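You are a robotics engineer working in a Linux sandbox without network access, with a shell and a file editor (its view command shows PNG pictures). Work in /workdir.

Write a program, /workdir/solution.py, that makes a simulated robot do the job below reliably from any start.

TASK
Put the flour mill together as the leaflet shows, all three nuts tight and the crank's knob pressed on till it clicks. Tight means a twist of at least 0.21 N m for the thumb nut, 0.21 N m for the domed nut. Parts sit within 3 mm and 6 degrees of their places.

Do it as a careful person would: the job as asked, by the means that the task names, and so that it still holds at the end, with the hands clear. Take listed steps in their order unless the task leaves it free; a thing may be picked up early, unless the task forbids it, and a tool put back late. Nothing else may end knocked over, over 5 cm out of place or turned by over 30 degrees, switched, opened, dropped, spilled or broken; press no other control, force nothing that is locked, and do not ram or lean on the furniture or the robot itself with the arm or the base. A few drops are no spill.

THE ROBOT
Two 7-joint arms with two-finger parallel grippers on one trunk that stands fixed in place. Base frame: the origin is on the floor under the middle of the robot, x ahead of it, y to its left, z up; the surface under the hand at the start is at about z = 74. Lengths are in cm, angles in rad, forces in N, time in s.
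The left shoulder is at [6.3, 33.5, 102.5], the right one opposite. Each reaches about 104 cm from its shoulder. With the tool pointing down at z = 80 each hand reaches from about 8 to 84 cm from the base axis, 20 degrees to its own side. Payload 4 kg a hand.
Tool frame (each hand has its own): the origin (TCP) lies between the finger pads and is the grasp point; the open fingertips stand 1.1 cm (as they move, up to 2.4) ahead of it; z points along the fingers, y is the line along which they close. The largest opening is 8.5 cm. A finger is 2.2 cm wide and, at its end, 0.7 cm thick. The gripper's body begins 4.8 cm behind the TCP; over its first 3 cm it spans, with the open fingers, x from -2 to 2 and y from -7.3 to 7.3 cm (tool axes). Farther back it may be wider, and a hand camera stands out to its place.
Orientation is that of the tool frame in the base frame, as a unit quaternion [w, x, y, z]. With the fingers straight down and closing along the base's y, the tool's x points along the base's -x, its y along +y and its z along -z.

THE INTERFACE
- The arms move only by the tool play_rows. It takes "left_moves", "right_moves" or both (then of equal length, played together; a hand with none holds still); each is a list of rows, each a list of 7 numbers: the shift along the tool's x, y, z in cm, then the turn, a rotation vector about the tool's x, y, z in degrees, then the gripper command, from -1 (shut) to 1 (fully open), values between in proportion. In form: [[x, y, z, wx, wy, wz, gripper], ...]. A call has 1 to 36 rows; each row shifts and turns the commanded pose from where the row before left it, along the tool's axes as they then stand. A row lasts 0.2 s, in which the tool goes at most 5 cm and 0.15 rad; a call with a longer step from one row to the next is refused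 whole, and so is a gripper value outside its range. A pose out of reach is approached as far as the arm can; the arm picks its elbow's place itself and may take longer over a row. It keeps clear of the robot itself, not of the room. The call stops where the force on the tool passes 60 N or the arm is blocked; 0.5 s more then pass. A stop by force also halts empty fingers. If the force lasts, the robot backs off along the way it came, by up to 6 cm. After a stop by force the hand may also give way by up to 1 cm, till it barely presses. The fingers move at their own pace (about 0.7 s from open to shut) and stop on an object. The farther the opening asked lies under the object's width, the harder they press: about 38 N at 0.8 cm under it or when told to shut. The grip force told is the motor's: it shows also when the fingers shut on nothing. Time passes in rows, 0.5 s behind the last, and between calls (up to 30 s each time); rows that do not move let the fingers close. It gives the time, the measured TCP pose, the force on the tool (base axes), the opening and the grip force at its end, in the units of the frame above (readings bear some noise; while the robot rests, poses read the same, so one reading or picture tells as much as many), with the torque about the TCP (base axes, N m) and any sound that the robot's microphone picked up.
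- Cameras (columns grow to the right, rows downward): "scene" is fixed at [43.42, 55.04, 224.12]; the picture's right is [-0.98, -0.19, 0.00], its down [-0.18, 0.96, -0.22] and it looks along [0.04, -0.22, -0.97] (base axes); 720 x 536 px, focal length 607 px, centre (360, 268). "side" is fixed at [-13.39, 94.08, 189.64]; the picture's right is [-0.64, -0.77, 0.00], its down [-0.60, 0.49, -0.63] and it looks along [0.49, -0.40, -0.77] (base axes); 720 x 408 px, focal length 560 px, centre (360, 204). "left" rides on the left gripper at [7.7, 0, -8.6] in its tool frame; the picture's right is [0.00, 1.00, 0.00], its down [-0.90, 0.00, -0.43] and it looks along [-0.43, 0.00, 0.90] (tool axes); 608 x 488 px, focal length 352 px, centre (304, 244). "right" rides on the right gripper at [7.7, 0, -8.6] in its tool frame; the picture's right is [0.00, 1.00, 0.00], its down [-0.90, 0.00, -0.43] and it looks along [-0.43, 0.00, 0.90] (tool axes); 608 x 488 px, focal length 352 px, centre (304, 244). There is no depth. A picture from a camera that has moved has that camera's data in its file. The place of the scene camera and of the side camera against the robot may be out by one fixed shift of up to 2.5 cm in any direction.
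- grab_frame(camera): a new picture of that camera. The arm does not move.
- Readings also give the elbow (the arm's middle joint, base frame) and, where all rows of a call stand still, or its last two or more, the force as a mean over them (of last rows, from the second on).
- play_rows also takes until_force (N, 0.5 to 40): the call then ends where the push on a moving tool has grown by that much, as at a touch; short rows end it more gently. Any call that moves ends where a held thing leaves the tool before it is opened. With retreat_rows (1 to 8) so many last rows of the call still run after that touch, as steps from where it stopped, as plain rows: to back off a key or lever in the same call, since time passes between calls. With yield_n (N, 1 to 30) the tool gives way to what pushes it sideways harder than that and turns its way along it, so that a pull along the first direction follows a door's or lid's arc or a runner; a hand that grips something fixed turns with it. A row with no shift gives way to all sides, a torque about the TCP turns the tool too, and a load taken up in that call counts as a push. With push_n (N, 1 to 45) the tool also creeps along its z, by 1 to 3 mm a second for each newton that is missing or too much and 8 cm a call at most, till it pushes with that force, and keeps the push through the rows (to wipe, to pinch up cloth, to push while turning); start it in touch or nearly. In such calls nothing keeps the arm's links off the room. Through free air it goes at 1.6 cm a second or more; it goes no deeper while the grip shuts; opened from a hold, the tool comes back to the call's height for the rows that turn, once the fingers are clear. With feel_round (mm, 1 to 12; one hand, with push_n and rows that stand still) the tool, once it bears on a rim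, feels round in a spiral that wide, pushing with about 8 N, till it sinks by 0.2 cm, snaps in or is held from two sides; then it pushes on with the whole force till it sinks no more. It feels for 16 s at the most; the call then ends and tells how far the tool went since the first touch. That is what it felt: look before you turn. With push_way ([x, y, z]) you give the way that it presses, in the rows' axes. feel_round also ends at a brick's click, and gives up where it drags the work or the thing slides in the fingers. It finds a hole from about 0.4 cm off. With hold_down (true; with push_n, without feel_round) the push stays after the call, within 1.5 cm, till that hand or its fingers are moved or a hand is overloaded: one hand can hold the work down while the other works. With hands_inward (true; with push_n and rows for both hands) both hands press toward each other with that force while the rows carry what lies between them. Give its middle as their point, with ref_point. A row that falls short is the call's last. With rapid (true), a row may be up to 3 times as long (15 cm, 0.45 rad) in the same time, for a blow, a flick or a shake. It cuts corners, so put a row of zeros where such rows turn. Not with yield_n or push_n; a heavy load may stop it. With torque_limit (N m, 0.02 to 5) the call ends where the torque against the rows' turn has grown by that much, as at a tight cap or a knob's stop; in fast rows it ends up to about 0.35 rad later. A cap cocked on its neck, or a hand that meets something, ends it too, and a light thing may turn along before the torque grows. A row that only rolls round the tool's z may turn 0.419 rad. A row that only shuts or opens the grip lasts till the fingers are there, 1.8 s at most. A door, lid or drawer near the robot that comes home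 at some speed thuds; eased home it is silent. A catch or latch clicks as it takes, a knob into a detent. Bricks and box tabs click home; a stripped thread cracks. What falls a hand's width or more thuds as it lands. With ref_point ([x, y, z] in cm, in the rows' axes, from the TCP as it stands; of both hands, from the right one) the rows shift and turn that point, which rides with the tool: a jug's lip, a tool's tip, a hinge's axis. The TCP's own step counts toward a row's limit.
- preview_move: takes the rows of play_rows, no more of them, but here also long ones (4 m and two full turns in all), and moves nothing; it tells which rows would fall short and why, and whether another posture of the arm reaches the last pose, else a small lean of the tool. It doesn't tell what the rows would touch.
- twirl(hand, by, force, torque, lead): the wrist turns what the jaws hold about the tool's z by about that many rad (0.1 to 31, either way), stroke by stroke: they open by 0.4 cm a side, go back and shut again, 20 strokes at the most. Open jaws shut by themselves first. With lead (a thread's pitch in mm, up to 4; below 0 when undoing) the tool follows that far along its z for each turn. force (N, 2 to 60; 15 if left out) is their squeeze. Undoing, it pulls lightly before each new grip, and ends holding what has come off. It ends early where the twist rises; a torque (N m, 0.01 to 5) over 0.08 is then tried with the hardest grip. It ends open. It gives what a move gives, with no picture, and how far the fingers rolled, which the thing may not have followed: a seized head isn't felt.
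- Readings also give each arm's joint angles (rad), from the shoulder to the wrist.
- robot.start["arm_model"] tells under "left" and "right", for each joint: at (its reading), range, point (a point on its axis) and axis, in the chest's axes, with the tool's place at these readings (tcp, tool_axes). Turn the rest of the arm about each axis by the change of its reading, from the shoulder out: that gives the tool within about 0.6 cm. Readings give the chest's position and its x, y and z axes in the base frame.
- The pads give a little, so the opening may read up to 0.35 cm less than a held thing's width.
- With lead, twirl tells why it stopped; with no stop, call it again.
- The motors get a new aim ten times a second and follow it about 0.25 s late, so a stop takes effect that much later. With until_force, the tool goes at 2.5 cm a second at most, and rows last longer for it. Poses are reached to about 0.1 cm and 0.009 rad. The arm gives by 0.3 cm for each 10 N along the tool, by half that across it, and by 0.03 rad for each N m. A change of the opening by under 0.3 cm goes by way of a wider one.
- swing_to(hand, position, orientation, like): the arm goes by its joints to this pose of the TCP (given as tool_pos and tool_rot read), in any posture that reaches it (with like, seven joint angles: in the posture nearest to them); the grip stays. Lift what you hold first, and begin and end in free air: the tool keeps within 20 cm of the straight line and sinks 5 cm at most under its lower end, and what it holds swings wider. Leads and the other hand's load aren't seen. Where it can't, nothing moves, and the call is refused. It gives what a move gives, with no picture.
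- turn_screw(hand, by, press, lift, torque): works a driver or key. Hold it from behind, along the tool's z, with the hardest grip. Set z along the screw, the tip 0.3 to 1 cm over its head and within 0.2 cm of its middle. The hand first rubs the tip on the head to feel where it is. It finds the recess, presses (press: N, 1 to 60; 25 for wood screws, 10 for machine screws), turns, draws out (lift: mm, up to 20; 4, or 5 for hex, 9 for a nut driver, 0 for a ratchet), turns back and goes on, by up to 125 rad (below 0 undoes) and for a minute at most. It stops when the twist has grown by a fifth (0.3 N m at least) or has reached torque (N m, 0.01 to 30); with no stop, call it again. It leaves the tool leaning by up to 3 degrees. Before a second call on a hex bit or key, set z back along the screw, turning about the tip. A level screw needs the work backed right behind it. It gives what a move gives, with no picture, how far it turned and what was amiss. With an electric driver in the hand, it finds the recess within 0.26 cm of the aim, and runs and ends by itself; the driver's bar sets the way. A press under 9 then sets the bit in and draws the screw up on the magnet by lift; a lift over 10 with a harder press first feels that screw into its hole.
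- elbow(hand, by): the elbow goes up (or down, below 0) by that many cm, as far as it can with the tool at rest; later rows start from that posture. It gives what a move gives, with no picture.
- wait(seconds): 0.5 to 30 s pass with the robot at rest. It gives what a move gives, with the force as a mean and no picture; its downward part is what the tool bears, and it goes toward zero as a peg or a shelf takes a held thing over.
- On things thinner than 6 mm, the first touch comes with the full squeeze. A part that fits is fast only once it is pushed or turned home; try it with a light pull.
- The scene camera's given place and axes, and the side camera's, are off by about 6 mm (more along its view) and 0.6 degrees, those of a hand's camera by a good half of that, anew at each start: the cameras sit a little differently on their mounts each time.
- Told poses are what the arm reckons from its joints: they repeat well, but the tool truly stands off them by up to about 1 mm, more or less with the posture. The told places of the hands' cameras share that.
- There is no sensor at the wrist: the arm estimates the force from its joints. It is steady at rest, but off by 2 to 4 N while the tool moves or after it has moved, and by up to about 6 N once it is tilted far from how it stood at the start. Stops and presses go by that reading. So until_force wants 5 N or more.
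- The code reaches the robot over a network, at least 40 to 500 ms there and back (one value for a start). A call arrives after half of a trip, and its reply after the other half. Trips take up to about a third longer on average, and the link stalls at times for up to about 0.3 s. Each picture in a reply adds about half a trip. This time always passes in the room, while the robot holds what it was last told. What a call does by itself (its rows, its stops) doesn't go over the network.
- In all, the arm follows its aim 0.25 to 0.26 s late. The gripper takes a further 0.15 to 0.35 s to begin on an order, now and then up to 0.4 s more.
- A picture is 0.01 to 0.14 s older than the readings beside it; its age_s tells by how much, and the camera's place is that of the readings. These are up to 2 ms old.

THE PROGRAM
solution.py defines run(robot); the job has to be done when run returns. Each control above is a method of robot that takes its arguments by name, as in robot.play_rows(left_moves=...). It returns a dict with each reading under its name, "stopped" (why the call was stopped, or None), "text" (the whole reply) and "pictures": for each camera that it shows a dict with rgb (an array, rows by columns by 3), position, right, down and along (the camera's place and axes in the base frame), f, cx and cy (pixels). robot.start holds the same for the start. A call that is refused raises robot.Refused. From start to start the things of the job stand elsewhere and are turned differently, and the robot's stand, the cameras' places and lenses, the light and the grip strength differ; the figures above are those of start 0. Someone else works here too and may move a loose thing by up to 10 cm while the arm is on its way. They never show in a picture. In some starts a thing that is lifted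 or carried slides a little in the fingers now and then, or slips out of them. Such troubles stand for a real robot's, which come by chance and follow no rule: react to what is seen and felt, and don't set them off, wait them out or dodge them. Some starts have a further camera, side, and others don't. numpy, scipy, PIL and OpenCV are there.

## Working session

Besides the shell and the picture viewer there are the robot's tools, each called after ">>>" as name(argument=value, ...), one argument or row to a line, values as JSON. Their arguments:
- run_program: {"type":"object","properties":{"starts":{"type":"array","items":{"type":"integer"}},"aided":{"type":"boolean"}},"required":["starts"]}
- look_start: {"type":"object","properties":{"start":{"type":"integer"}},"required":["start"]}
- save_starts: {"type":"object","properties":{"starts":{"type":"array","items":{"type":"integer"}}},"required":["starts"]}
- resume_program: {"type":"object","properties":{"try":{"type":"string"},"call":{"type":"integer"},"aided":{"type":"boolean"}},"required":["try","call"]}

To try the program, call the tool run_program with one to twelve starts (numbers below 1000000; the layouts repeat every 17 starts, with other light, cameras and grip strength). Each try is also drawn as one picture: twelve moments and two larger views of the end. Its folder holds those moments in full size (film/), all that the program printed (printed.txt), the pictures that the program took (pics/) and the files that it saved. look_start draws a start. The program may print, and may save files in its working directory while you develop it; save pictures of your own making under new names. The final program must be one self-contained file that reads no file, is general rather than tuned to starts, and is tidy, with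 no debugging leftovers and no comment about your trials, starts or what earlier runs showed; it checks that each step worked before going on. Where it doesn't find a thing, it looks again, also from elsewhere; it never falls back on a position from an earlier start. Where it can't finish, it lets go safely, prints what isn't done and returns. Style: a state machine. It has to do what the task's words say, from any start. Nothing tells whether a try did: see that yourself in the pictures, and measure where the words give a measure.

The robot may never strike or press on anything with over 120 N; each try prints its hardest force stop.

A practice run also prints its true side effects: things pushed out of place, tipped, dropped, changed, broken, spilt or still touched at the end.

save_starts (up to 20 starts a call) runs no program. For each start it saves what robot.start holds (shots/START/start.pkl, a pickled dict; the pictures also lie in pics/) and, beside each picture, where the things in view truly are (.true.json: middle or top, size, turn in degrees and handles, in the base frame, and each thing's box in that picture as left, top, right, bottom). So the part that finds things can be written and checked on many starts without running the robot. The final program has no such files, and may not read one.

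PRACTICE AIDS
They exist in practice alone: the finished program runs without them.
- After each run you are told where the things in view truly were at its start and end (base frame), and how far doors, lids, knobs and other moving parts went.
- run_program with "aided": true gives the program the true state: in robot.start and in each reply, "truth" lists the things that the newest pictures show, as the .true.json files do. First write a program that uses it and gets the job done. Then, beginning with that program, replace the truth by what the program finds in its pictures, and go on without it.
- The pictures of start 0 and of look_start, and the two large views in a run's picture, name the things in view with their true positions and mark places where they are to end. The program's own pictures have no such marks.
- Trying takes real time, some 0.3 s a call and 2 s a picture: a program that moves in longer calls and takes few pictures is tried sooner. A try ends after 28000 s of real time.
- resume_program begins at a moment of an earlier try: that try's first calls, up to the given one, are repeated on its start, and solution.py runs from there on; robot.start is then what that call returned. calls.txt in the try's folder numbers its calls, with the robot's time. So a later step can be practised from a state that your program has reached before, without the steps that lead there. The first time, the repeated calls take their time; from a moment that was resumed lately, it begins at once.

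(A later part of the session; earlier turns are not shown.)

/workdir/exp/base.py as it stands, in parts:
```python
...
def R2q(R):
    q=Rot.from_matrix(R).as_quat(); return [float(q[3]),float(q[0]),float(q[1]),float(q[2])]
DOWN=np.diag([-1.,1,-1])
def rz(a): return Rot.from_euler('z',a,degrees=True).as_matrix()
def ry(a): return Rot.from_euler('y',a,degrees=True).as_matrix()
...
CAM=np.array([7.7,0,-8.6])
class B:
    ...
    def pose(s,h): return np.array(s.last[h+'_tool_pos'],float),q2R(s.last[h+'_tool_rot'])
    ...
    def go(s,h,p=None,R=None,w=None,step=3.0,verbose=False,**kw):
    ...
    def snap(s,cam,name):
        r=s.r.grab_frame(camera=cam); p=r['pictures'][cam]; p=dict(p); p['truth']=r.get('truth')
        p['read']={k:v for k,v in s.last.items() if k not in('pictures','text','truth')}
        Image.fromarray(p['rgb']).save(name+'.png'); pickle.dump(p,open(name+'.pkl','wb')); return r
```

View /workdir/v/leaf0.png

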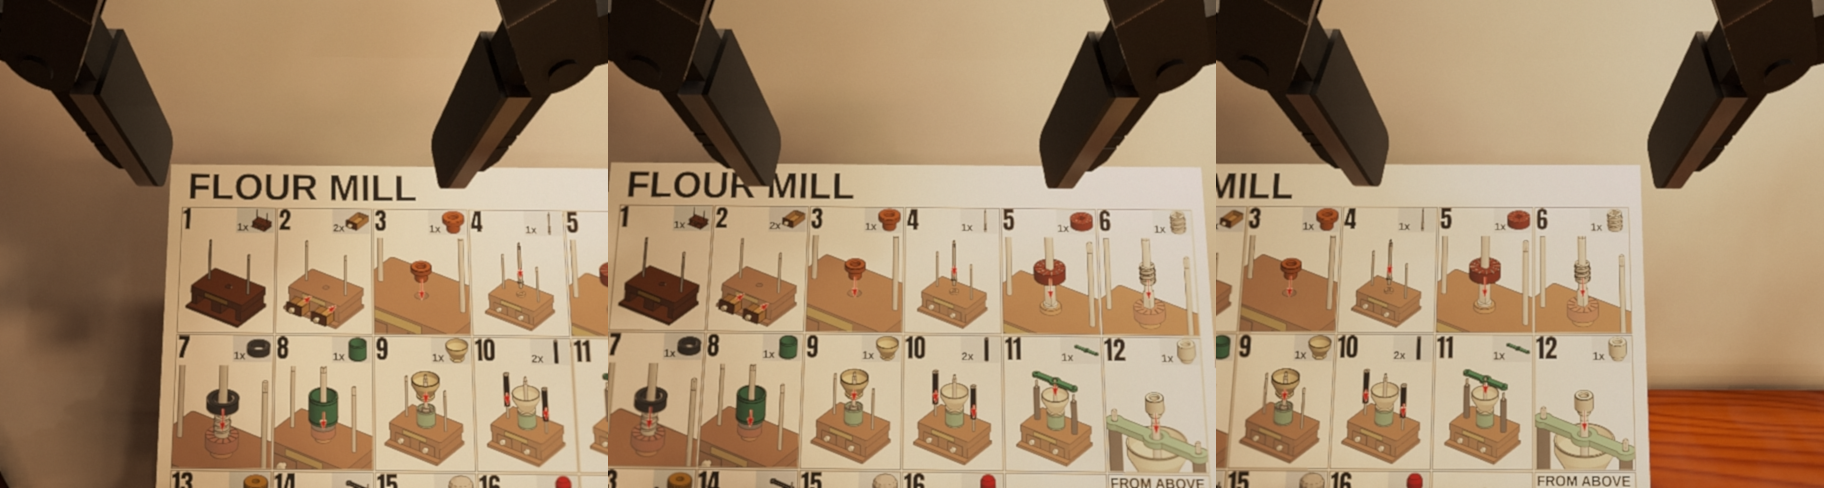

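View /workdir/v/a.png

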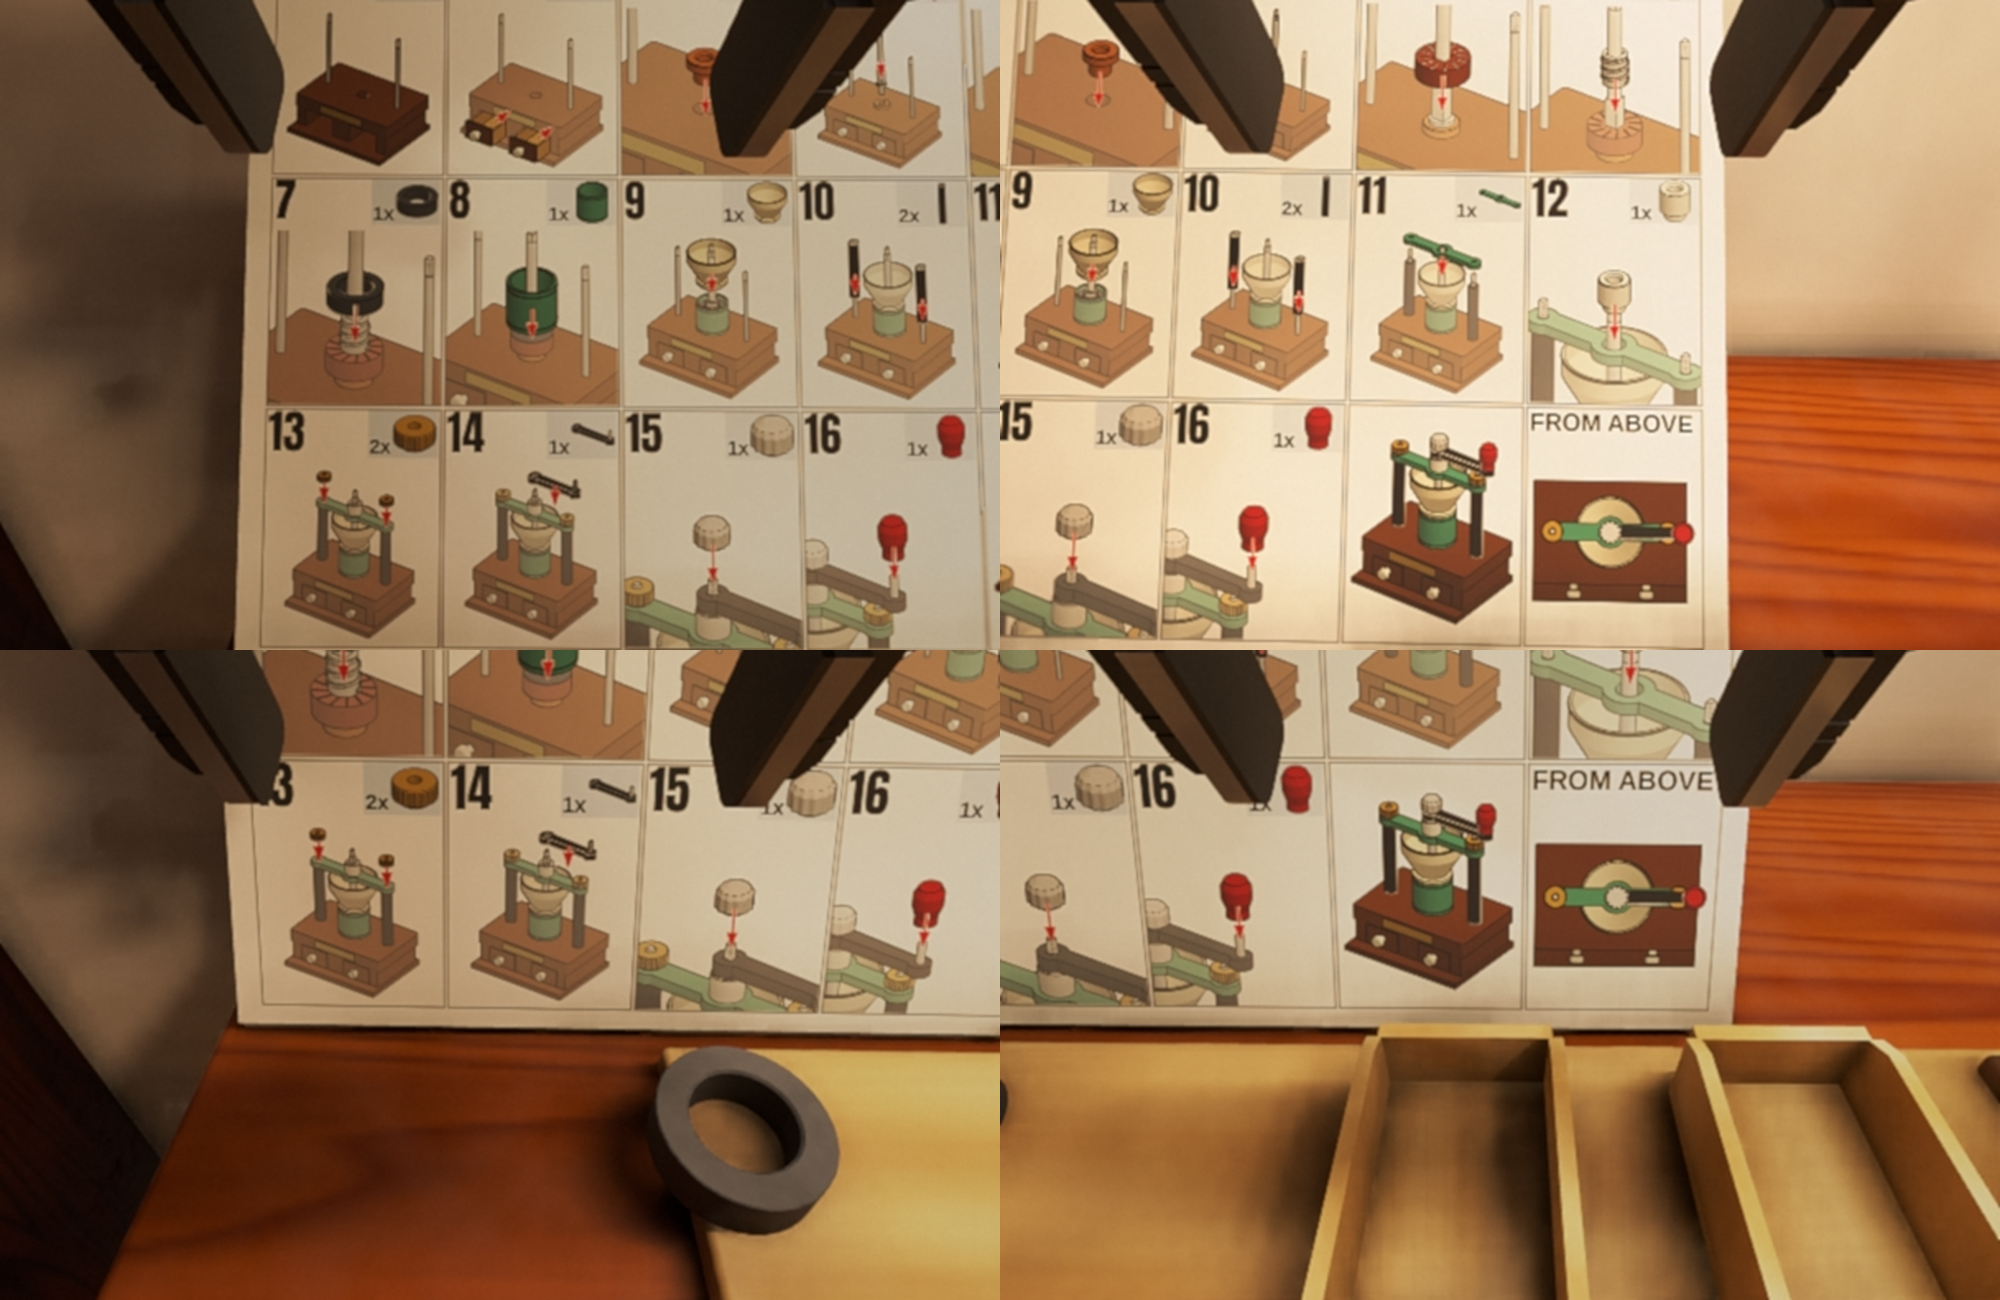

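```bash
cd /workdir
cat > exp/e2.py <<'E'
def look(b,h,target,dist,yaw,tilt,name,via=103):
    # tilt>0: camera swings above
    R=rz(yaw)@DOWN@ry(tilt)
    al=R@np.array([-0.43,0,0.903]); 
    c=np.array(target)-dist*al
    p=c-R@CAM
    p0,_=b.pose(h)
    if via and p0[2]<via: b.go(h,[p0[0],p0[1],via])
    if via and p[2]<via: b.go(h,[p[0],p[1],via],R)
    b.go(h,p,R); b.snap(h,name)
def run(robot):
    b=B(robot)
    b.go('left',[40,60,106])
    k=0
    for yaw,tilt in [(0,0),(60,25),(120,0),(180,25),(180,50),(240,10),(90,45)]:
        look(b,'right',[58,-8,75],40,yaw,tilt,f'cr{k}'); k+=1
    for n,t in [('bearing',[45,13.2,76.4]),('nut',[38.4,16.1,76]),('crank',[48.2,.6,77]),('bridge',[41.7,-5.5,76.5]),('nutb',[50.9,-25.2,74.7]),('bush',[63.7,-22,76])]:
        d=20 if n in('bridge','bearing') else 16
        look(b,'right',t,d,0,0 if n!='bearing' else 10,'r_'+n+'0')
        look(b,'right',t,d,180,45,'r_'+n+'1')
    look(b,'right',[61,5.3,92],17,0,-15,'r_sp0')
    look(b,'right',[61,0,84],24,0,-25,'r_sp1')
    look(b,'right',[61,5.3,90],19,90,22,'r_sp2')
    look(b,'right',[61,-5.3,86],22,90,22,'r_pil')
    look(b,'right',[75,-3,75],17,180,30,'r_knob')
    b.go('right',[70,-3,106])
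    b.go('right',[45,-25,106])
    k=0
    for yaw,tilt in [(0,0),(-60,25),(-120,0),(-180,25),(-180,50),(-240,10),(-90,45)]:
        look(b,'left',[52,55,75],36,yaw,tilt,f'cl{k}',via=0); k+=1
    for n,t in [('worm',[47,68,76]),('upper',[60,65.2,76]),('case',[44.5,51.5,79]),('hopper',[44.5,40.5,80]),('drawer',[57,44,77])]:
        d=20 if n in('drawer',) else 16.5
        look(b,'left',t,d,0,0,'l_'+n+'0',via=95)
        look(b,'left',t,d,-180,30,'l_'+n+'1',via=95)
    look(b,'left',[44.5,45,79],22,0,-30,'l_hopper2')
    look(b,'left',[57,20,84],30,0,-25,'l_base0')
    look(b,'left',[52,20,79],20,0,-35,'l_base1')
    look(b,'left',[59,20,82],32,-90,25,'l_base2')
    look(b,'left',[59,20,82],32,-180,25,'l_base3')
    b.go('left',[45,22,110],rz(-180)@DOWN)
    R=rz(-90)@DOWN@ry(90)
    r=robot.swing_to(hand='right',position=[45,-8,125],orientation=R2q(R)); b.last=r; print(r['text'])
    b.snap('right','g0')
    b.go('left',[45,22,110],rz(-90)@DOWN); b.snap('right','g1')
    b.go('left',w=4); b.snap('right','g2'); b.snap('left','f4')
    b.go('left',w=0); b.snap('right','g3'); b.snap('left','f0')
    b.go('left',[45,22,110],rz(-180)@DOWN); b.snap('right','g4')
    b.go('left',[45,22,110],rz(-270)@DOWN); b.snap('right','g5')
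E
cat exp/base.py exp/e2.py > solution.py
```

```text
(no output)
```

>>> run_program(
  starts=[0],
  aided=true,
)

```text
start 0: the program ran to its end; ended at 291 s after 177 calls; force stops 0; side effects: none; picture: runs/003_start0/film.png
truly, at the start (base frame, cm): flour drawer middle [58.6, 39.7, 76.9], turned -90.0 degrees; flour drawer middle [58.6, 48.9, 76.9], turned -90.0 degrees; bronze bearing middle [45.0, 13.2, 76.4], turned 59.0 degrees; spindle middle [61.0, 5.3, 84.8], turned -90.0 degrees; lower millstone middle [51.3, 67.0, 75.9], turned 48.0 degrees; feed worm middle [44.7, 68.9, 75.5], turned 130.0 degrees; upper millstone middle [62.1, 65.2, 76.0], turned 32.0 degrees; stone case middle [44.5, 51.5, 77.9], turned -90.0 degrees; hopper middle [44.5, 40.5, 78.7], turned -90.0 degrees; black pillar middle [61.0, -2.0, 81.1], turned -90.0 degrees; black pillar middle [61.0, -8.8, 81.1], turned -90.0 degrees; bridge bar middle [41.7, -5.5, 76.5], turned -90.0 degrees; white bush middle [63.7, -19.0, 76.7], turned -157.0 degrees; crank middle [48.2, 0.6, 77.8], turned -90.0 degrees; thumb nut middle [50.9, -25.2, 74.7], turned 114.0 degrees; thumb nut middle [38.4, 16.1, 75.9], turned 0.0 degrees
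truly, at the end (base frame, cm): flour drawer middle [58.5, 39.7, 76.9], turned -90.0 degrees; flour drawer middle [58.6, 48.9, 76.9], turned -90.0 degrees; bronze bearing middle [45.0, 13.2, 76.4], turned 59.0 degrees; spindle middle [61.0, 5.3, 84.8], turned -90.0 degrees; lower millstone middle [51.3, 67.0, 75.9], turned 48.0 degrees; feed worm middle [44.7, 68.9, 75.5], turned 130.0 degrees; upper millstone middle [62.1, 65.2, 76.0], turned 32.0 degrees; stone case middle [44.5, 51.5, 77.9], turned -90.0 degrees; hopper middle [44.5, 40.5, 78.7], turned -90.0 degrees; black pillar middle [61.0, -2.0, 81.1], turned -90.0 degrees; black pillar middle [61.0, -8.8, 81.1], turned -90.0 degrees; bridge bar middle [41.7, -5.5, 76.5], turned -90.0 degrees; white bush middle [63.7, -19.0, 76.7], turned -157.0 degrees; crank middle [48.2, 0.6, 77.8], turned -90.0 degrees; thumb nut middle [50.9, -25.2, 74.7], turned 114.0 degrees; thumb nut middle [38.4, 16.1, 75.9], turned 0.0 degrees
 0.0 None t 252.2
left go [44.47 20.   98.56] err [ 0.06  0.01 -0.04] [ 0.02 -0.07 -0.11] F [-1.1, -1.0, 0.4] w 8.51 0.0 None t 253.3
left go [ 44.53  20.01 103.  ] err [-0.06  0.03  0.05] [ 0.11 -0.    0.02] F [-1.3, -0.5, -0.9] w 8.51 0.0 None t 254.6
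left go [ 45.84  20.   103.  ] err [0.04 0.02 0.02] [-0.36  0.09  0.37] F [-0.6, -2.4, 1.1] w 8.51 0.0 None t 255.7
left go [45.84 20.   86.23] err [-0.01 -0.03 -0.05] [-0.18 -0.02 -0.18] F [-0.8, 0.3, 1.0] w 8.51 0.1 None t 257.5
left go [ 45.83  19.97 103.  ] err [-0.05 -0.03  0.08] [-0.07  0.11 -0.14] F [-0.7, -0.7, -1.1] w 8.51 0.1 None t 259.7
left go [ 59.    16.91 103.  ] err [ 0.05 -0.   -0.01] [0.24 0.01 0.33] F [-0.8, -2.4, -1.6] w 8.51 0.0 None t 263.1
left go [ 59.    16.91 102.96] err [ 0.05 -0.01  0.05] [ 0.15  0.02 -0.08] F [0.1, -0.8, 1.4] w 8.51 0.1 None t 263.9
left go [ 55.91  20.   103.  ] err [ 0.01 -0.09 -0.02] [-0.09 -0.18 -0.14] F [-0.6, -1.4, 0.1] w 8.51 0.0 None t 267.3
left go [ 55.91  20.   102.96] err [-0.07  0.15 -0.11] [-0.14 -0.29  0.09] F [-0.8, -0.5, 1.2] w 8.51 0.0 None t 268.2
left go [ 45.  22. 110.] err [0.12 0.05 0.08] [-0.11 -0.23 -0.23] F [0.6, -0.1, -1.1] w 8.51 0.1 None t 270.2
time_s: 276.3
left_tool_pos: [45.07, 22.0, 110.08]
left_tool_rot: [0.001, 1.0, -0.003, 0.0]
left_ft_force: [-0.9, -0.2, -0.2]
left_moment: [0.1, -0.03, 0.07]
left_gripper_width: 8.51
left_grip_force: 0.0
left_joint angles: [-2.213, -0.349, -2.11, 1.407, -0.3, 1.552, 0.086]
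left_elbow: [13.71, 20.21, 141.81]
right_tool_pos: [44.98, -8.0, 125.0]
right_tool_rot: [-0.5, 0.5, 0.5, 0.5]
right_ft_force: [2.5, -0.4, 5.1]
right_moment: [-0.69, 0.18, 0.32]
right_gripper_width: 8.51
right_grip_force: 0.1
right_joint angles: [2.079, -0.747, 1.695, 1.864, 2.145, -0.979, -1.208]
right_elbow: [20.8, -56.99, 133.79]
chest position: [-0.0, -0.0, 102.49]
chest axes: [[1.0, 0.0, 0.0], [0.0, 1.0, 0.0], [0.0, 0.0, 1.0]]
hardest press of base, trunk or arm so far: 31 N
left go [ 45.  22. 110.] err [ 0.   -0.03  0.02] [-0.    0.16  0.08] F [-1.8, -1.3, -0.7] w 8.51 0.0 None t 279.8
left go [ 45.    21.97 110.02] err [0.   0.02 0.01] [0.   0.   0.08] F [-1.2, -1.1, -1.2] w 3.96 0.0 None t 281.8
left go [ 45.    21.99 110.03] err [0. 0. 0.] [0. 0. 0.] F [-1.3, -1.3, -1.1] w 0.0 30.5 None t 283.9
left go [ 45.  22. 110.] err [-0.01  0.03 -0.01] [0.23 0.23 0.23] F [-2.0, -0.3, -0.8] w 0.0 30.3 None t 287.6
left go [ 45.  22. 110.] err [ 0.   -0.01  0.02] [ 0.   -0.32 -0.16] F [-0.2, -1.6, 0.8] w 0.0 30.6 None t 291.0
```

```bash
cd /workdir; grep -n " go " runs/003_start0/printed.txt | grep -v "None t" ; cat > tools/mont.py <<'E'
import sys
from PIL import Image, ImageDraw
def mont(files,out='v/a.png',cols=3,scale=1.0,crop=None):
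    ims=[Image.open(f).convert('RGB') for f in files]
    if crop: ims=[i.crop(crop) for i in ims]
    ims=[i.resize((int(i.width*scale),int(i.height*scale)),Image.LANCZOS) for i in ims]
    w=max(i.width for i in ims);h=max(i.height for i in ims)
    W=Image.new('RGB',(w*cols,h*((len(ims)+cols-1)//cols)))
    for k,(i,f) in enumerate(zip(ims,files)):
        ImageDraw.Draw(i).text((2,2),'/'.join(f.split('/')[-3:])[-40:-4],fill=(0,255,255)); W.paste(i,(w*(k%cols),h*(k//cols)))
    W.save(out)
if __name__=='__main__':
    crop=None; a=sys.argv[3:]
    if ',' in a[0]: crop=tuple(map(int,a[0].split(','))); a=a[1:]
    mont(a,cols=int(sys.argv[1]),scale=float(sys.argv[2]),crop=crop)
E
python3 - <<'E'
import re
for l in open('runs/003_start0/printed.txt'):
    m=re.search(r'err \[(.*?)\] \[(.*?)\]',l)
    if m and (max(abs(float(x)) for x in m[1].split())>0.25 or max(abs(float(x)) for x in m[2].split())>1): print(l,end='')
E
python3 tools/mont.py 3 1 runs/003_start0/g[0-5].png
```

```text
right go [ 59.51  -5.38 103.96] err [-4.16 -1.03 -0.44] [  5.13  -8.8  -22.41] F [-4.8, -2.9, 2.3] w 8.51 0.1 None t 8.7
right go [ 62.75 -16.23 103.  ] err [-7.32  9.39  0.39] [-16.04  -0.38 -78.82] F [-5.0, -3.0, 4.4] w 8.51 0.1 None t 10.0
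right go [ 62.75 -16.23 102.52] err [-7.26  9.11  0.7 ] [-15.46  -0.24 -77.04] F [-3.6, -2.6, 2.6] w 8.51 0.0 None t 10.9
right go [ 54.98  -8.   103.96] err [ 0.44  0.82 -0.74] [  14.35    2.41 -135.24] F [-4.9, -2.3, 1.7] w 8.51 0.1 None t 12.1
right go [ 43.02  -8.   103.  ] err [11.88  0.82  0.09] [  43.05   13.58 -125.67] F [-1.3, -1.9, 3.5] w 8.51 0.2 None t 13.3
right go [43.02 -8.   99.97] err [11.35  0.68  2.89] [  42.15   12.94 -121.9 ] F [-3.6, -1.6, 3.6] w 8.51 0.0 None t 14.1
right go [ 58.     4.74 103.  ] err [ 0.43 -2.31  0.21] [ 2.97 11.39 36.56] F [-6.4, -1.3, 2.5] w 8.51 0.2 None t 24.5
right go [ 58.     4.74 101.18] err [ 0.4  -2.32  1.99] [ 3.08 11.01 36.28] F [-6.3, -1.1, 2.3] w 8.51 0.1 None t 25.5
right go [ 45.76  13.2  103.  ] err [ 12.58 -10.8    0.13] [-26.72  26.21 125.17] F [-6.0, -1.2, 3.9] w 8.51 0.1 None t 26.7
right go [45.76 13.2  85.87] err [ 12.45 -10.85  17.15] [-26.56  26.26 124.65] F [-5.3, 1.0, 6.4] w 8.51 0.1 None t 27.7
right go [ 33.69  16.1  103.  ] err [ 3.13 -0.27 -0.11] [ 39.48   0.28 -93.59] F [-5.5, 0.1, 3.0] w 8.51 0.0 None t 48.6
right go [33.69 16.1  79.56] err [ 2.92 -0.39 22.23] [ 38.32   0.25 -89.48] F [-5.1, -1.7, 5.7] w 8.51 0.0 None t 49.4
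right go [ 36.61  15.71 103.  ] err [-0.02  0.03 -0.86] [ 0.12  0.04 -0.15] F [-5.9, -1.3, 3.1] w 8.51 0.1 None t 50.7
right go [ 35.65  -5.5  103.  ] err [ 4.48 -0.16 -0.05] [-6.0060e+01  1.3000e-01  1.4458e+02] F [-1.1, -2.3, 2.8] w 8.51 0.1 None t 79.6
right go [35.65 -5.5  83.83] err [ 4.39 -0.3  18.97] [-59.38  -0.22 144.19] F [-3.5, -1.2, 1.3] w 8.51 0.1 None t 80.5
right go [ 46.19 -25.2  103.  ] err [ 3.6  -0.16 -0.16] [-4.6690e+01  8.0000e-02  1.1198e+02] F [-1.4, 0.7, 1.9] w 8.51 0.0 None t 91.1
right go [ 46.19 -25.2   78.26] err [ 3.44 -0.22 24.22] [-46.5   -0.32 110.81] F [-0.9, -0.9, 1.0] w 8.51 0.0 None t 92.0
right go [ 58.99 -22.   103.  ] err [ 4.74  0.03 -0.09] [-60.66  -0.23 144.35] F [-2.0, -3.2, 2.7] w 8.51 0.0 None t 102.0
right go [ 58.99 -22.    79.56] err [ 4.62  0.09 23.29] [-6.0580e+01 -7.0000e-02  1.4374e+02] F [-2.4, -2.2, 1.9] w 8.51 0.0 None t 102.8
right go [ 59.63   5.3  103.  ] err [  2.38 -17.38  -0.02] [  7.83   8.82 -12.78] F [-3.8, -3.5, 1.8] w 8.51 0.0 None t 105.5
right go [59.63  5.3  98.62] err [  1.75 -14.23   3.51] [  6.56   6.9  -10.26] F [-3.9, -2.6, 1.0] w 8.51 0.1 None t 106.6
right go [ 61.     8.07 103.  ] err [-2.67 -2.69  0.1 ] [ 12.19 -12.77 -28.23] F [-3.7, -4.0, 1.8] w 8.51 0.0 None t 115.1
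right go [61.    8.07 98.11] err [-2.64 -2.73  4.88] [ 12.29 -12.61 -27.84] F [-4.1, -2.4, 2.7] w 8.51 0.1 None t 115.9
right go [ 61.    -2.71 103.  ] err [-2.    6.44 -0.2 ] [ 10.55 -10.62 -22.08] F [-4.4, -2.2, 4.2] w 8.51 0.1 None t 121.4
right go [ 61.03  -2.73 103.  ] err [-0.08 -0.13 -4.14] [ 0.08 -0.24  0.05] F [-3.9, -3.2, 3.9] w 8.51 0.1 None t 124.7
left go [56.33 65.2  95.  ] err [ 2.68 -0.07 -0.05] [ 3.1080e+01  3.0000e-02 -1.1334e+02] F [-0.1, -0.8, 0.7] w 8.51 0.0 None t 184.3
left go [56.33 65.2  81.15] err [ 2.68 -0.1  13.73] [ 3.0940e+01  4.0000e-02 -1.1283e+02] F [-0.8, -0.8, 1.9] w 8.51 0.0 None t 185.1
left go [40.83 40.5  85.15] err [0.09 0.01 4.39] [-0.25  0.45  0.05] F [-2.1, -0.7, 0.4] w 8.51 0.0 None t 216.4
```

View /workdir/v/a.png

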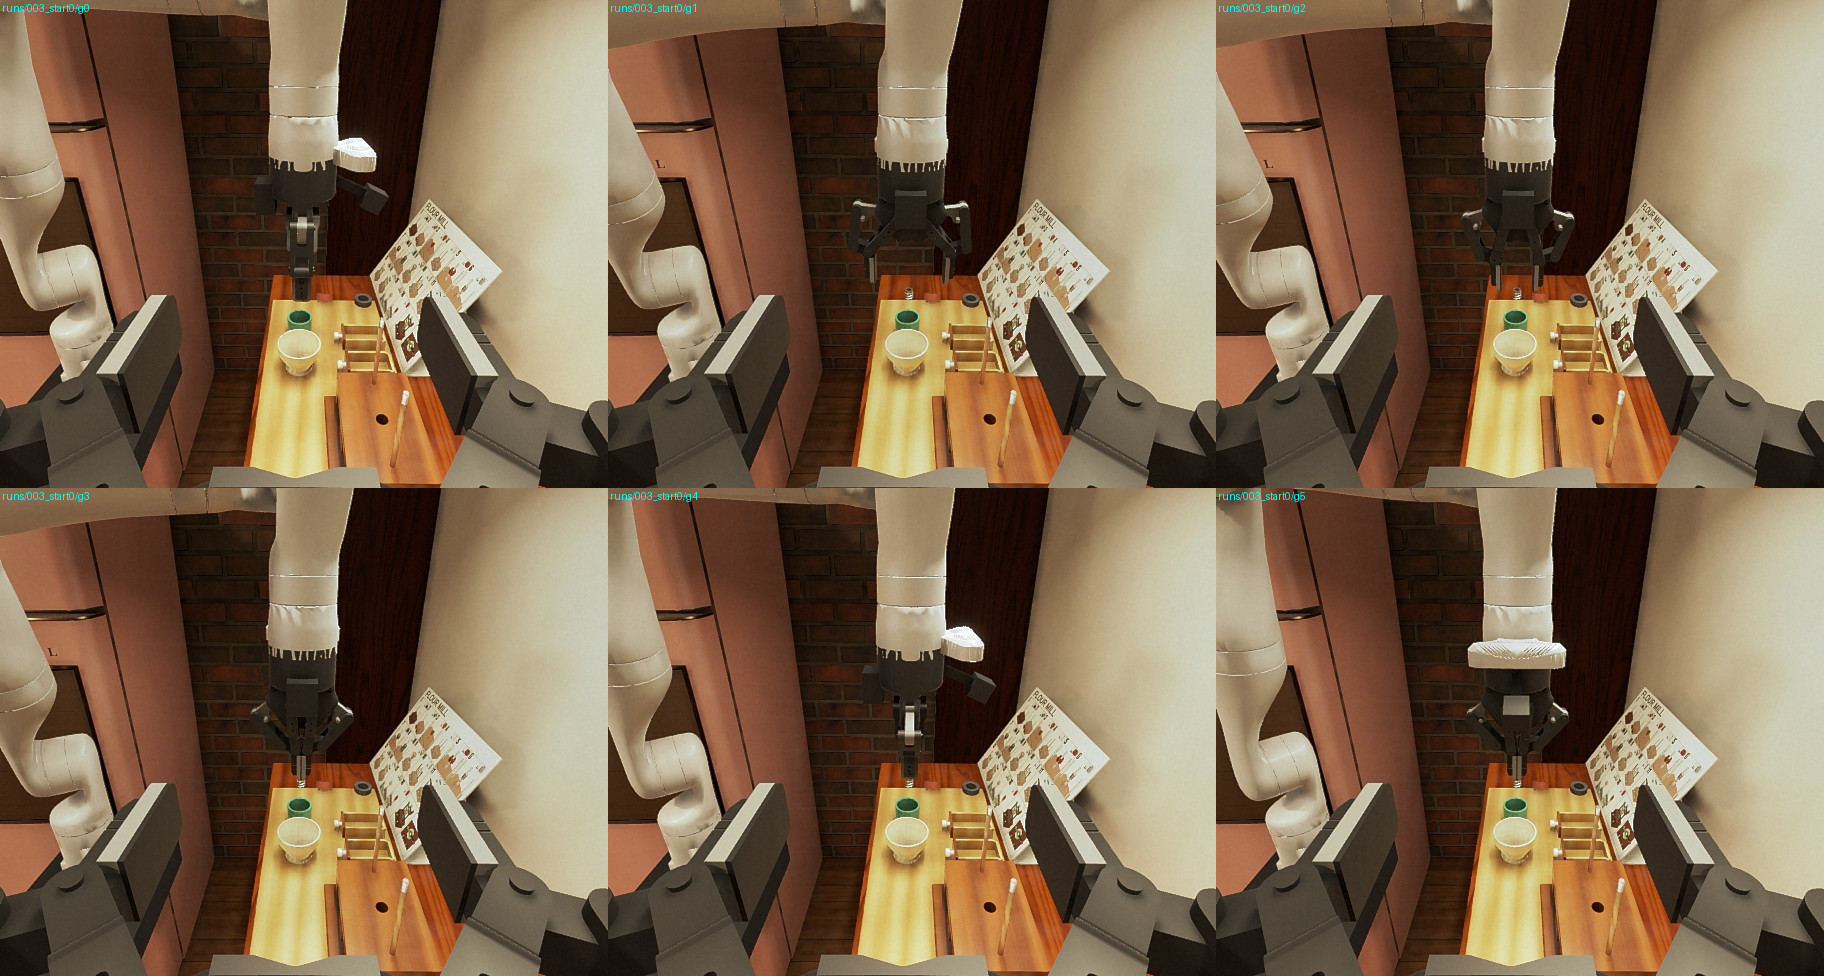

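```bash
cd /workdir; d=runs/003_start0; python3 tools/mont.py 3 1.5 104,60,504,400 $d/r_{bearing1,nut0,crank0,crank1,bush0,sp0,sp1,pil,knob}.png
```

```text
(no output)
```

View /workdir/v/a.png

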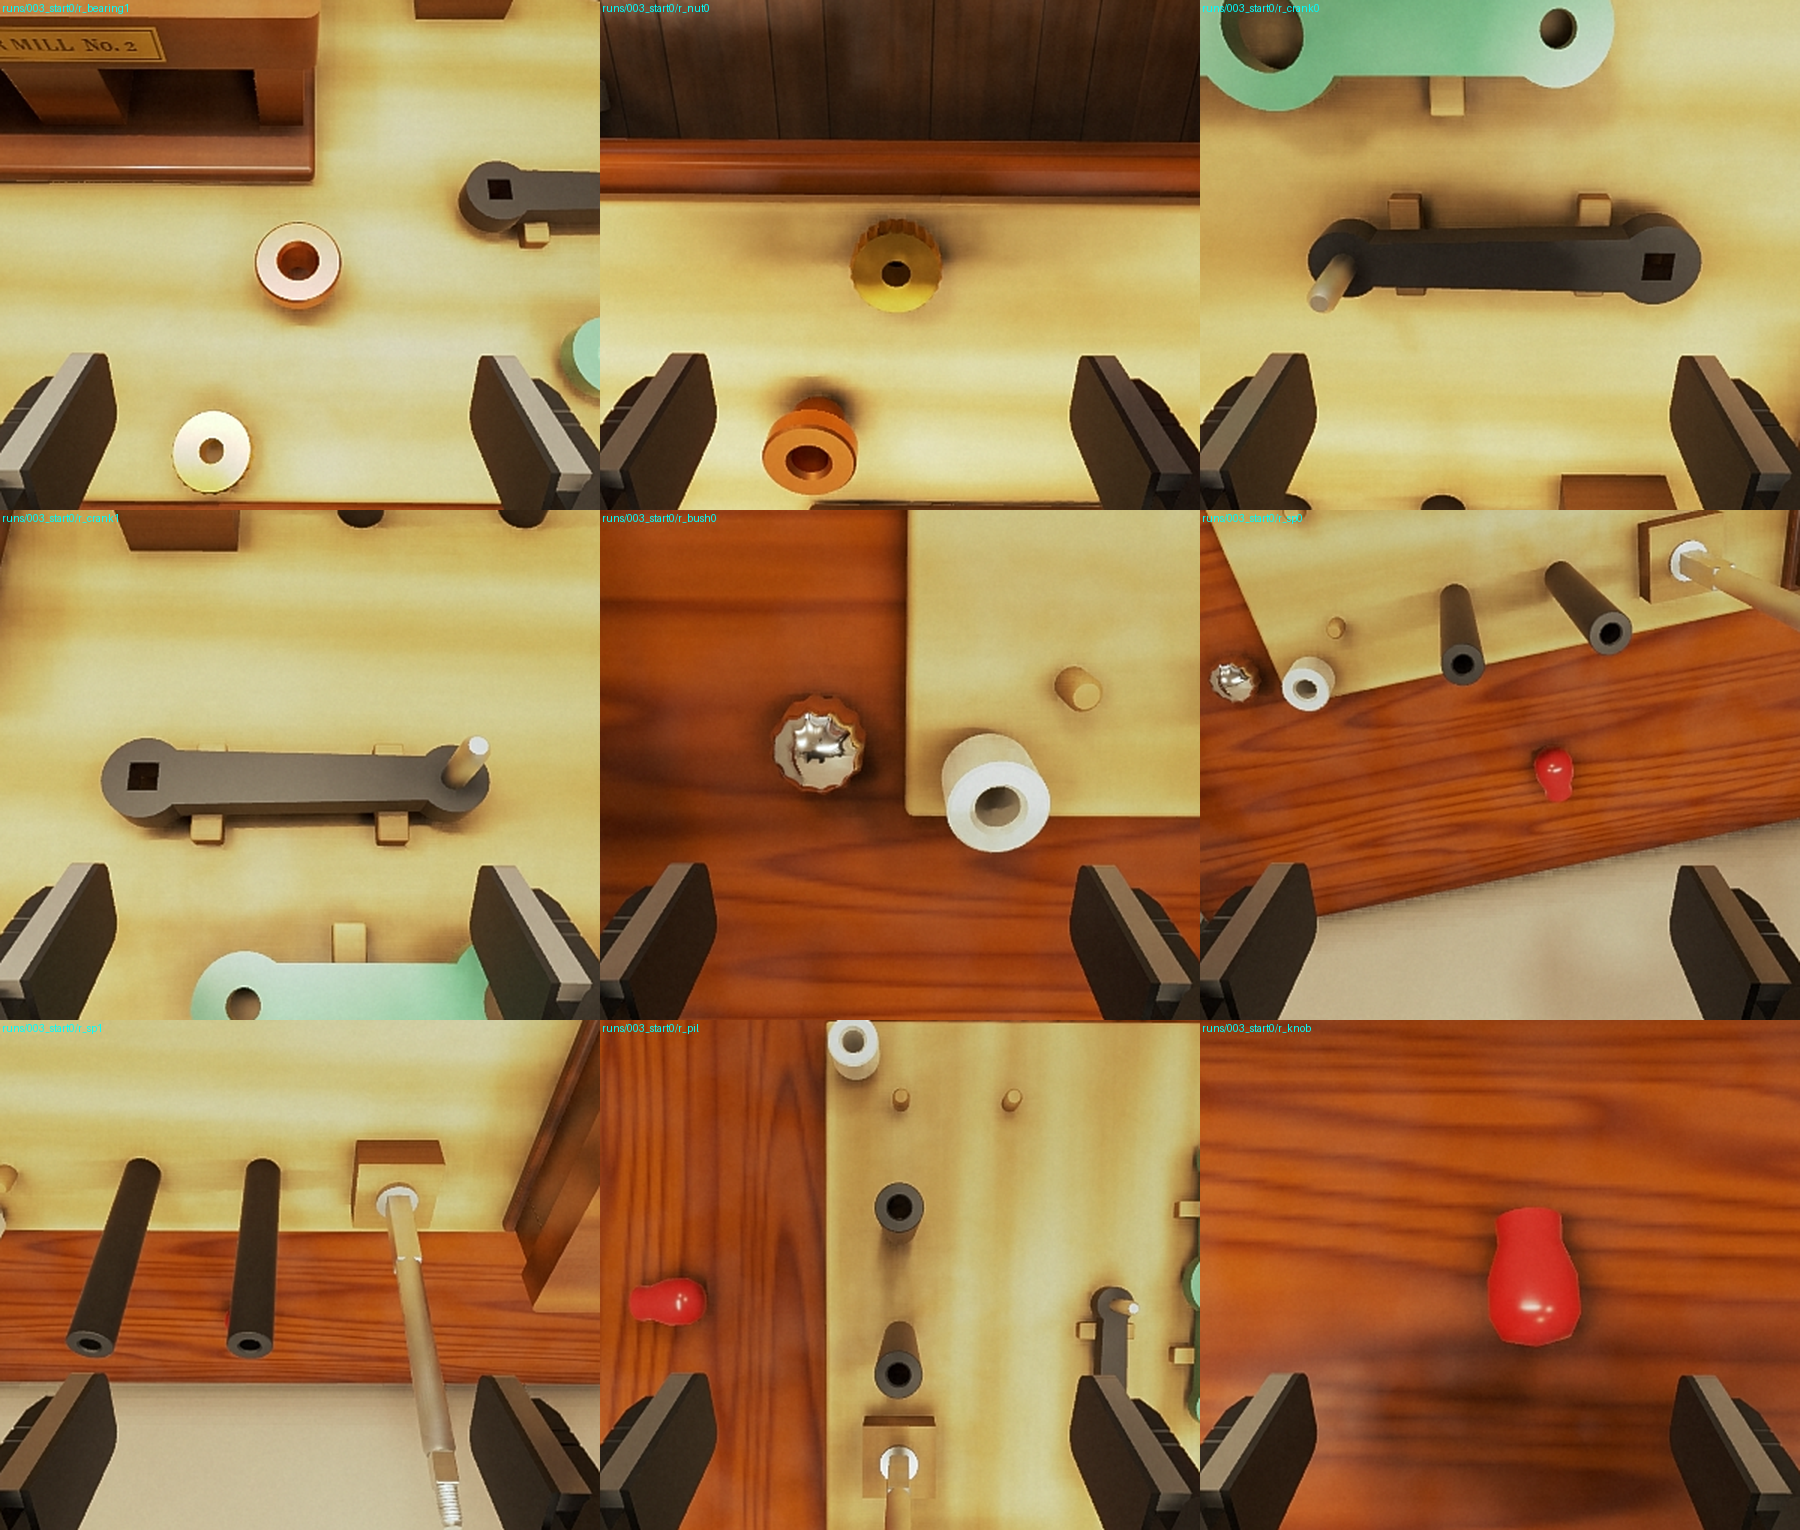

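```bash
cd /workdir; d=runs/003_start0; python3 tools/mont.py 3 1.2 54,20,554,420 $d/l_{worm0,worm1,case0,hopper1,drawer1,hopper2,base0,base1,base2}.png
```

```text
(no output)
```

View /workdir/v/a.png

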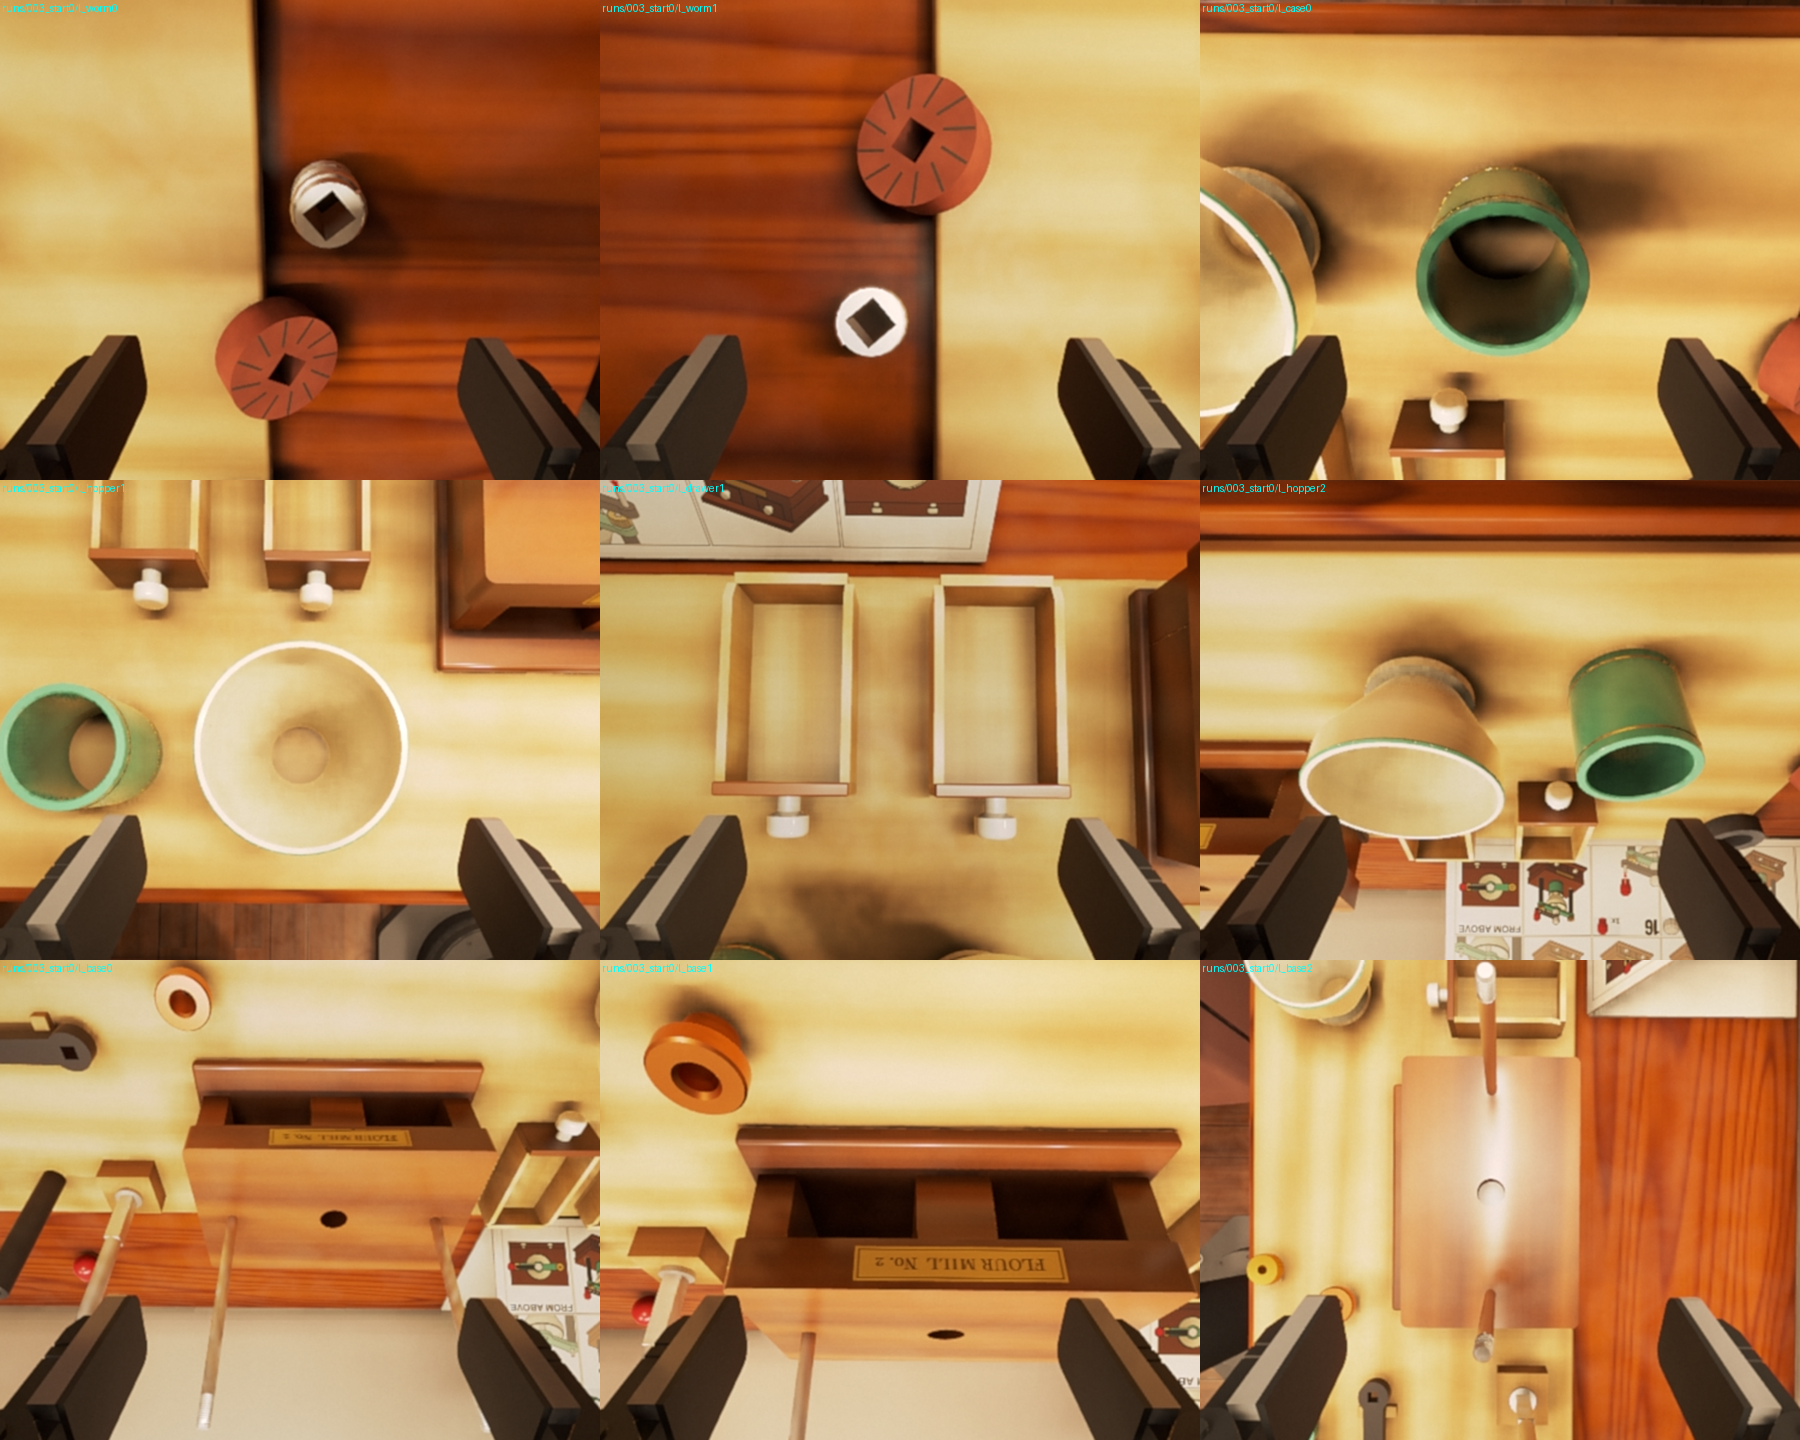

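```bash
cd /workdir; cat > tools/ba.py <<'E'
import sys,glob,pickle,cv2,numpy as np,itertools
from scipy.spatial.transform import Rotation as Rot
from scipy.optimize import least_squares
def load(fs): return [pickle.load(open(f,'rb')) for f in fs]
def Rc(p):
    R=np.stack([p['right'],p['down'],p['along']],1); u,_,v=np.linalg.svd(R); return u@v
def ba(P,extra=False):
    sift=cv2.SIFT_create(1500,contrastThreshold=0.01,enable_precise_upscale=True)
    m=np.full((488,608),255,np.uint8); m[285:,:195]=0; m[285:,410:]=0; m[455:]=0
    K=[sift.detectAndCompute(cv2.cvtColor(p['rgb'],cv2.COLOR_RGB2GRAY),m) for p in P]
    bf=cv2.BFMatcher(); O=[]
    Rs=np.array([Rc(p) for p in P]); Cs=np.array([p['position'] for p in P])
    for i,j in itertools.combinations(range(len(P)),2):
        if np.linalg.norm(Cs[i]-Cs[j])<3: continue
        for a,b in bf.knnMatch(K[i][1],K[j][1],k=2):
            if a.distance<0.7*b.distance and K[i][0][a.queryIdx].size<12: O.append([i,j,*K[i][0][a.queryIdx].pt,*K[j][0][a.trainIdx].pt])
    O=np.array(O)
    def res(x,O,pts=False):
        I=O[:,0].astype(int);J=O[:,1].astype(int)
        dR=Rot.from_rotvec(x[3:6]).as_matrix()
        f=352.2*(1+(x[6] if len(x)>6 else 0)); k=x[7] if len(x)>6 else 0
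        def ry(I,uv):
            n=(uv+0.5-[304,244])/f; n=n*(1+k*(n**2).sum(1))[:,None]
            d=np.einsum('nij,nj->ni',Rs[I],np.c_[n,np.ones(len(n))]@dR.T); return Cs[I]+Rs[I]@x[:3],d/np.linalg.norm(d,axis=1)[:,None]
        o1,d1=ry(I,O[:,2:4]);o2,d2=ry(J,O[:,4:6])
        n=np.cross(d1,d2);nn=np.linalg.norm(n,axis=1);b=o2-o1
        t1=(np.cross(b,d2)*n).sum(1)/nn**2;t2=(np.cross(b,d1)*n).sum(1)/nn**2
        if pts: return o1+d1*t1[:,None],t1,t2
        return (b*n).sum(1)/nn/np.hypot(t1,t2)*f
    x=np.zeros(8 if extra else 6)
    X,t1,t2=res(x,O,True); O=O[(abs(res(x,O))<15)&(t1>8)&(t2>8)&(X[:,2]>70)&(X[:,2]<105)]
    for fs in (3,1,0.4): x=least_squares(res,x,args=(O,),loss='cauchy',f_scale=fs,x_scale=[1,1,1,.03,.03,.03,.03,.03][:len(x)]).x
    r=res(x,O); X,_,_=res(x,O,True); g=abs(r)<1
    z=X[g,2]
    print(len(O),g.sum(),np.median(abs(r)),np.round(x[:3],3),np.round(np.degrees(x[3:6]),3),x[6:],'table',np.median(z[abs(z-74)<.5]),(abs(z-74)<.5).sum())
    return x
if __name__=='__main__':
    d=sys.argv[1]; out={}
    for h in 'lr':
        P=load(sorted(glob.glob(f'{d}/c{h}?.pkl'))); ba(P)
        P+=load(sorted(glob.glob(f'{d}/{h}_*.pkl'))); out[h]=ba(P); ba(P,True)
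    pickle.dump(out,open(d+'/cal.p','wb'))
E
python3 tools/ba.py runs/003_start0
```

```text
1978 1802 0.2526221549320048 [-0.034  0.048  7.781] [-0.106  0.014 -0.588] [] table 74.16180793671073 53
4251 3520 0.3277522179946046 [-0.082  0.203  0.913] [ 0.057  0.095 -0.639] [] table 74.02231430380019 117
4251 3563 0.307108269679208 [-0.084  0.197  0.681] [ 0.06   0.099 -0.618] [ 0.00572488 -0.0059072 ] table 74.01918968808374 111
767 626 0.3521924914042117 [ 0.193  0.231 -0.974] [ 0.052 -0.065  0.103] [] table 73.90853278307243 449
5898 4711 0.36334172674516335 [ 0.133  0.114 -0.498] [-0.082 -0.001 -0.302] [] table 73.96305600577077 3155
5898 4714 0.3611695647334524 [ 0.145  0.125 -0.556] [-0.068 -0.017 -0.301] [ 0.00114101 -0.00134945] table 73.95644691164489 3156
```

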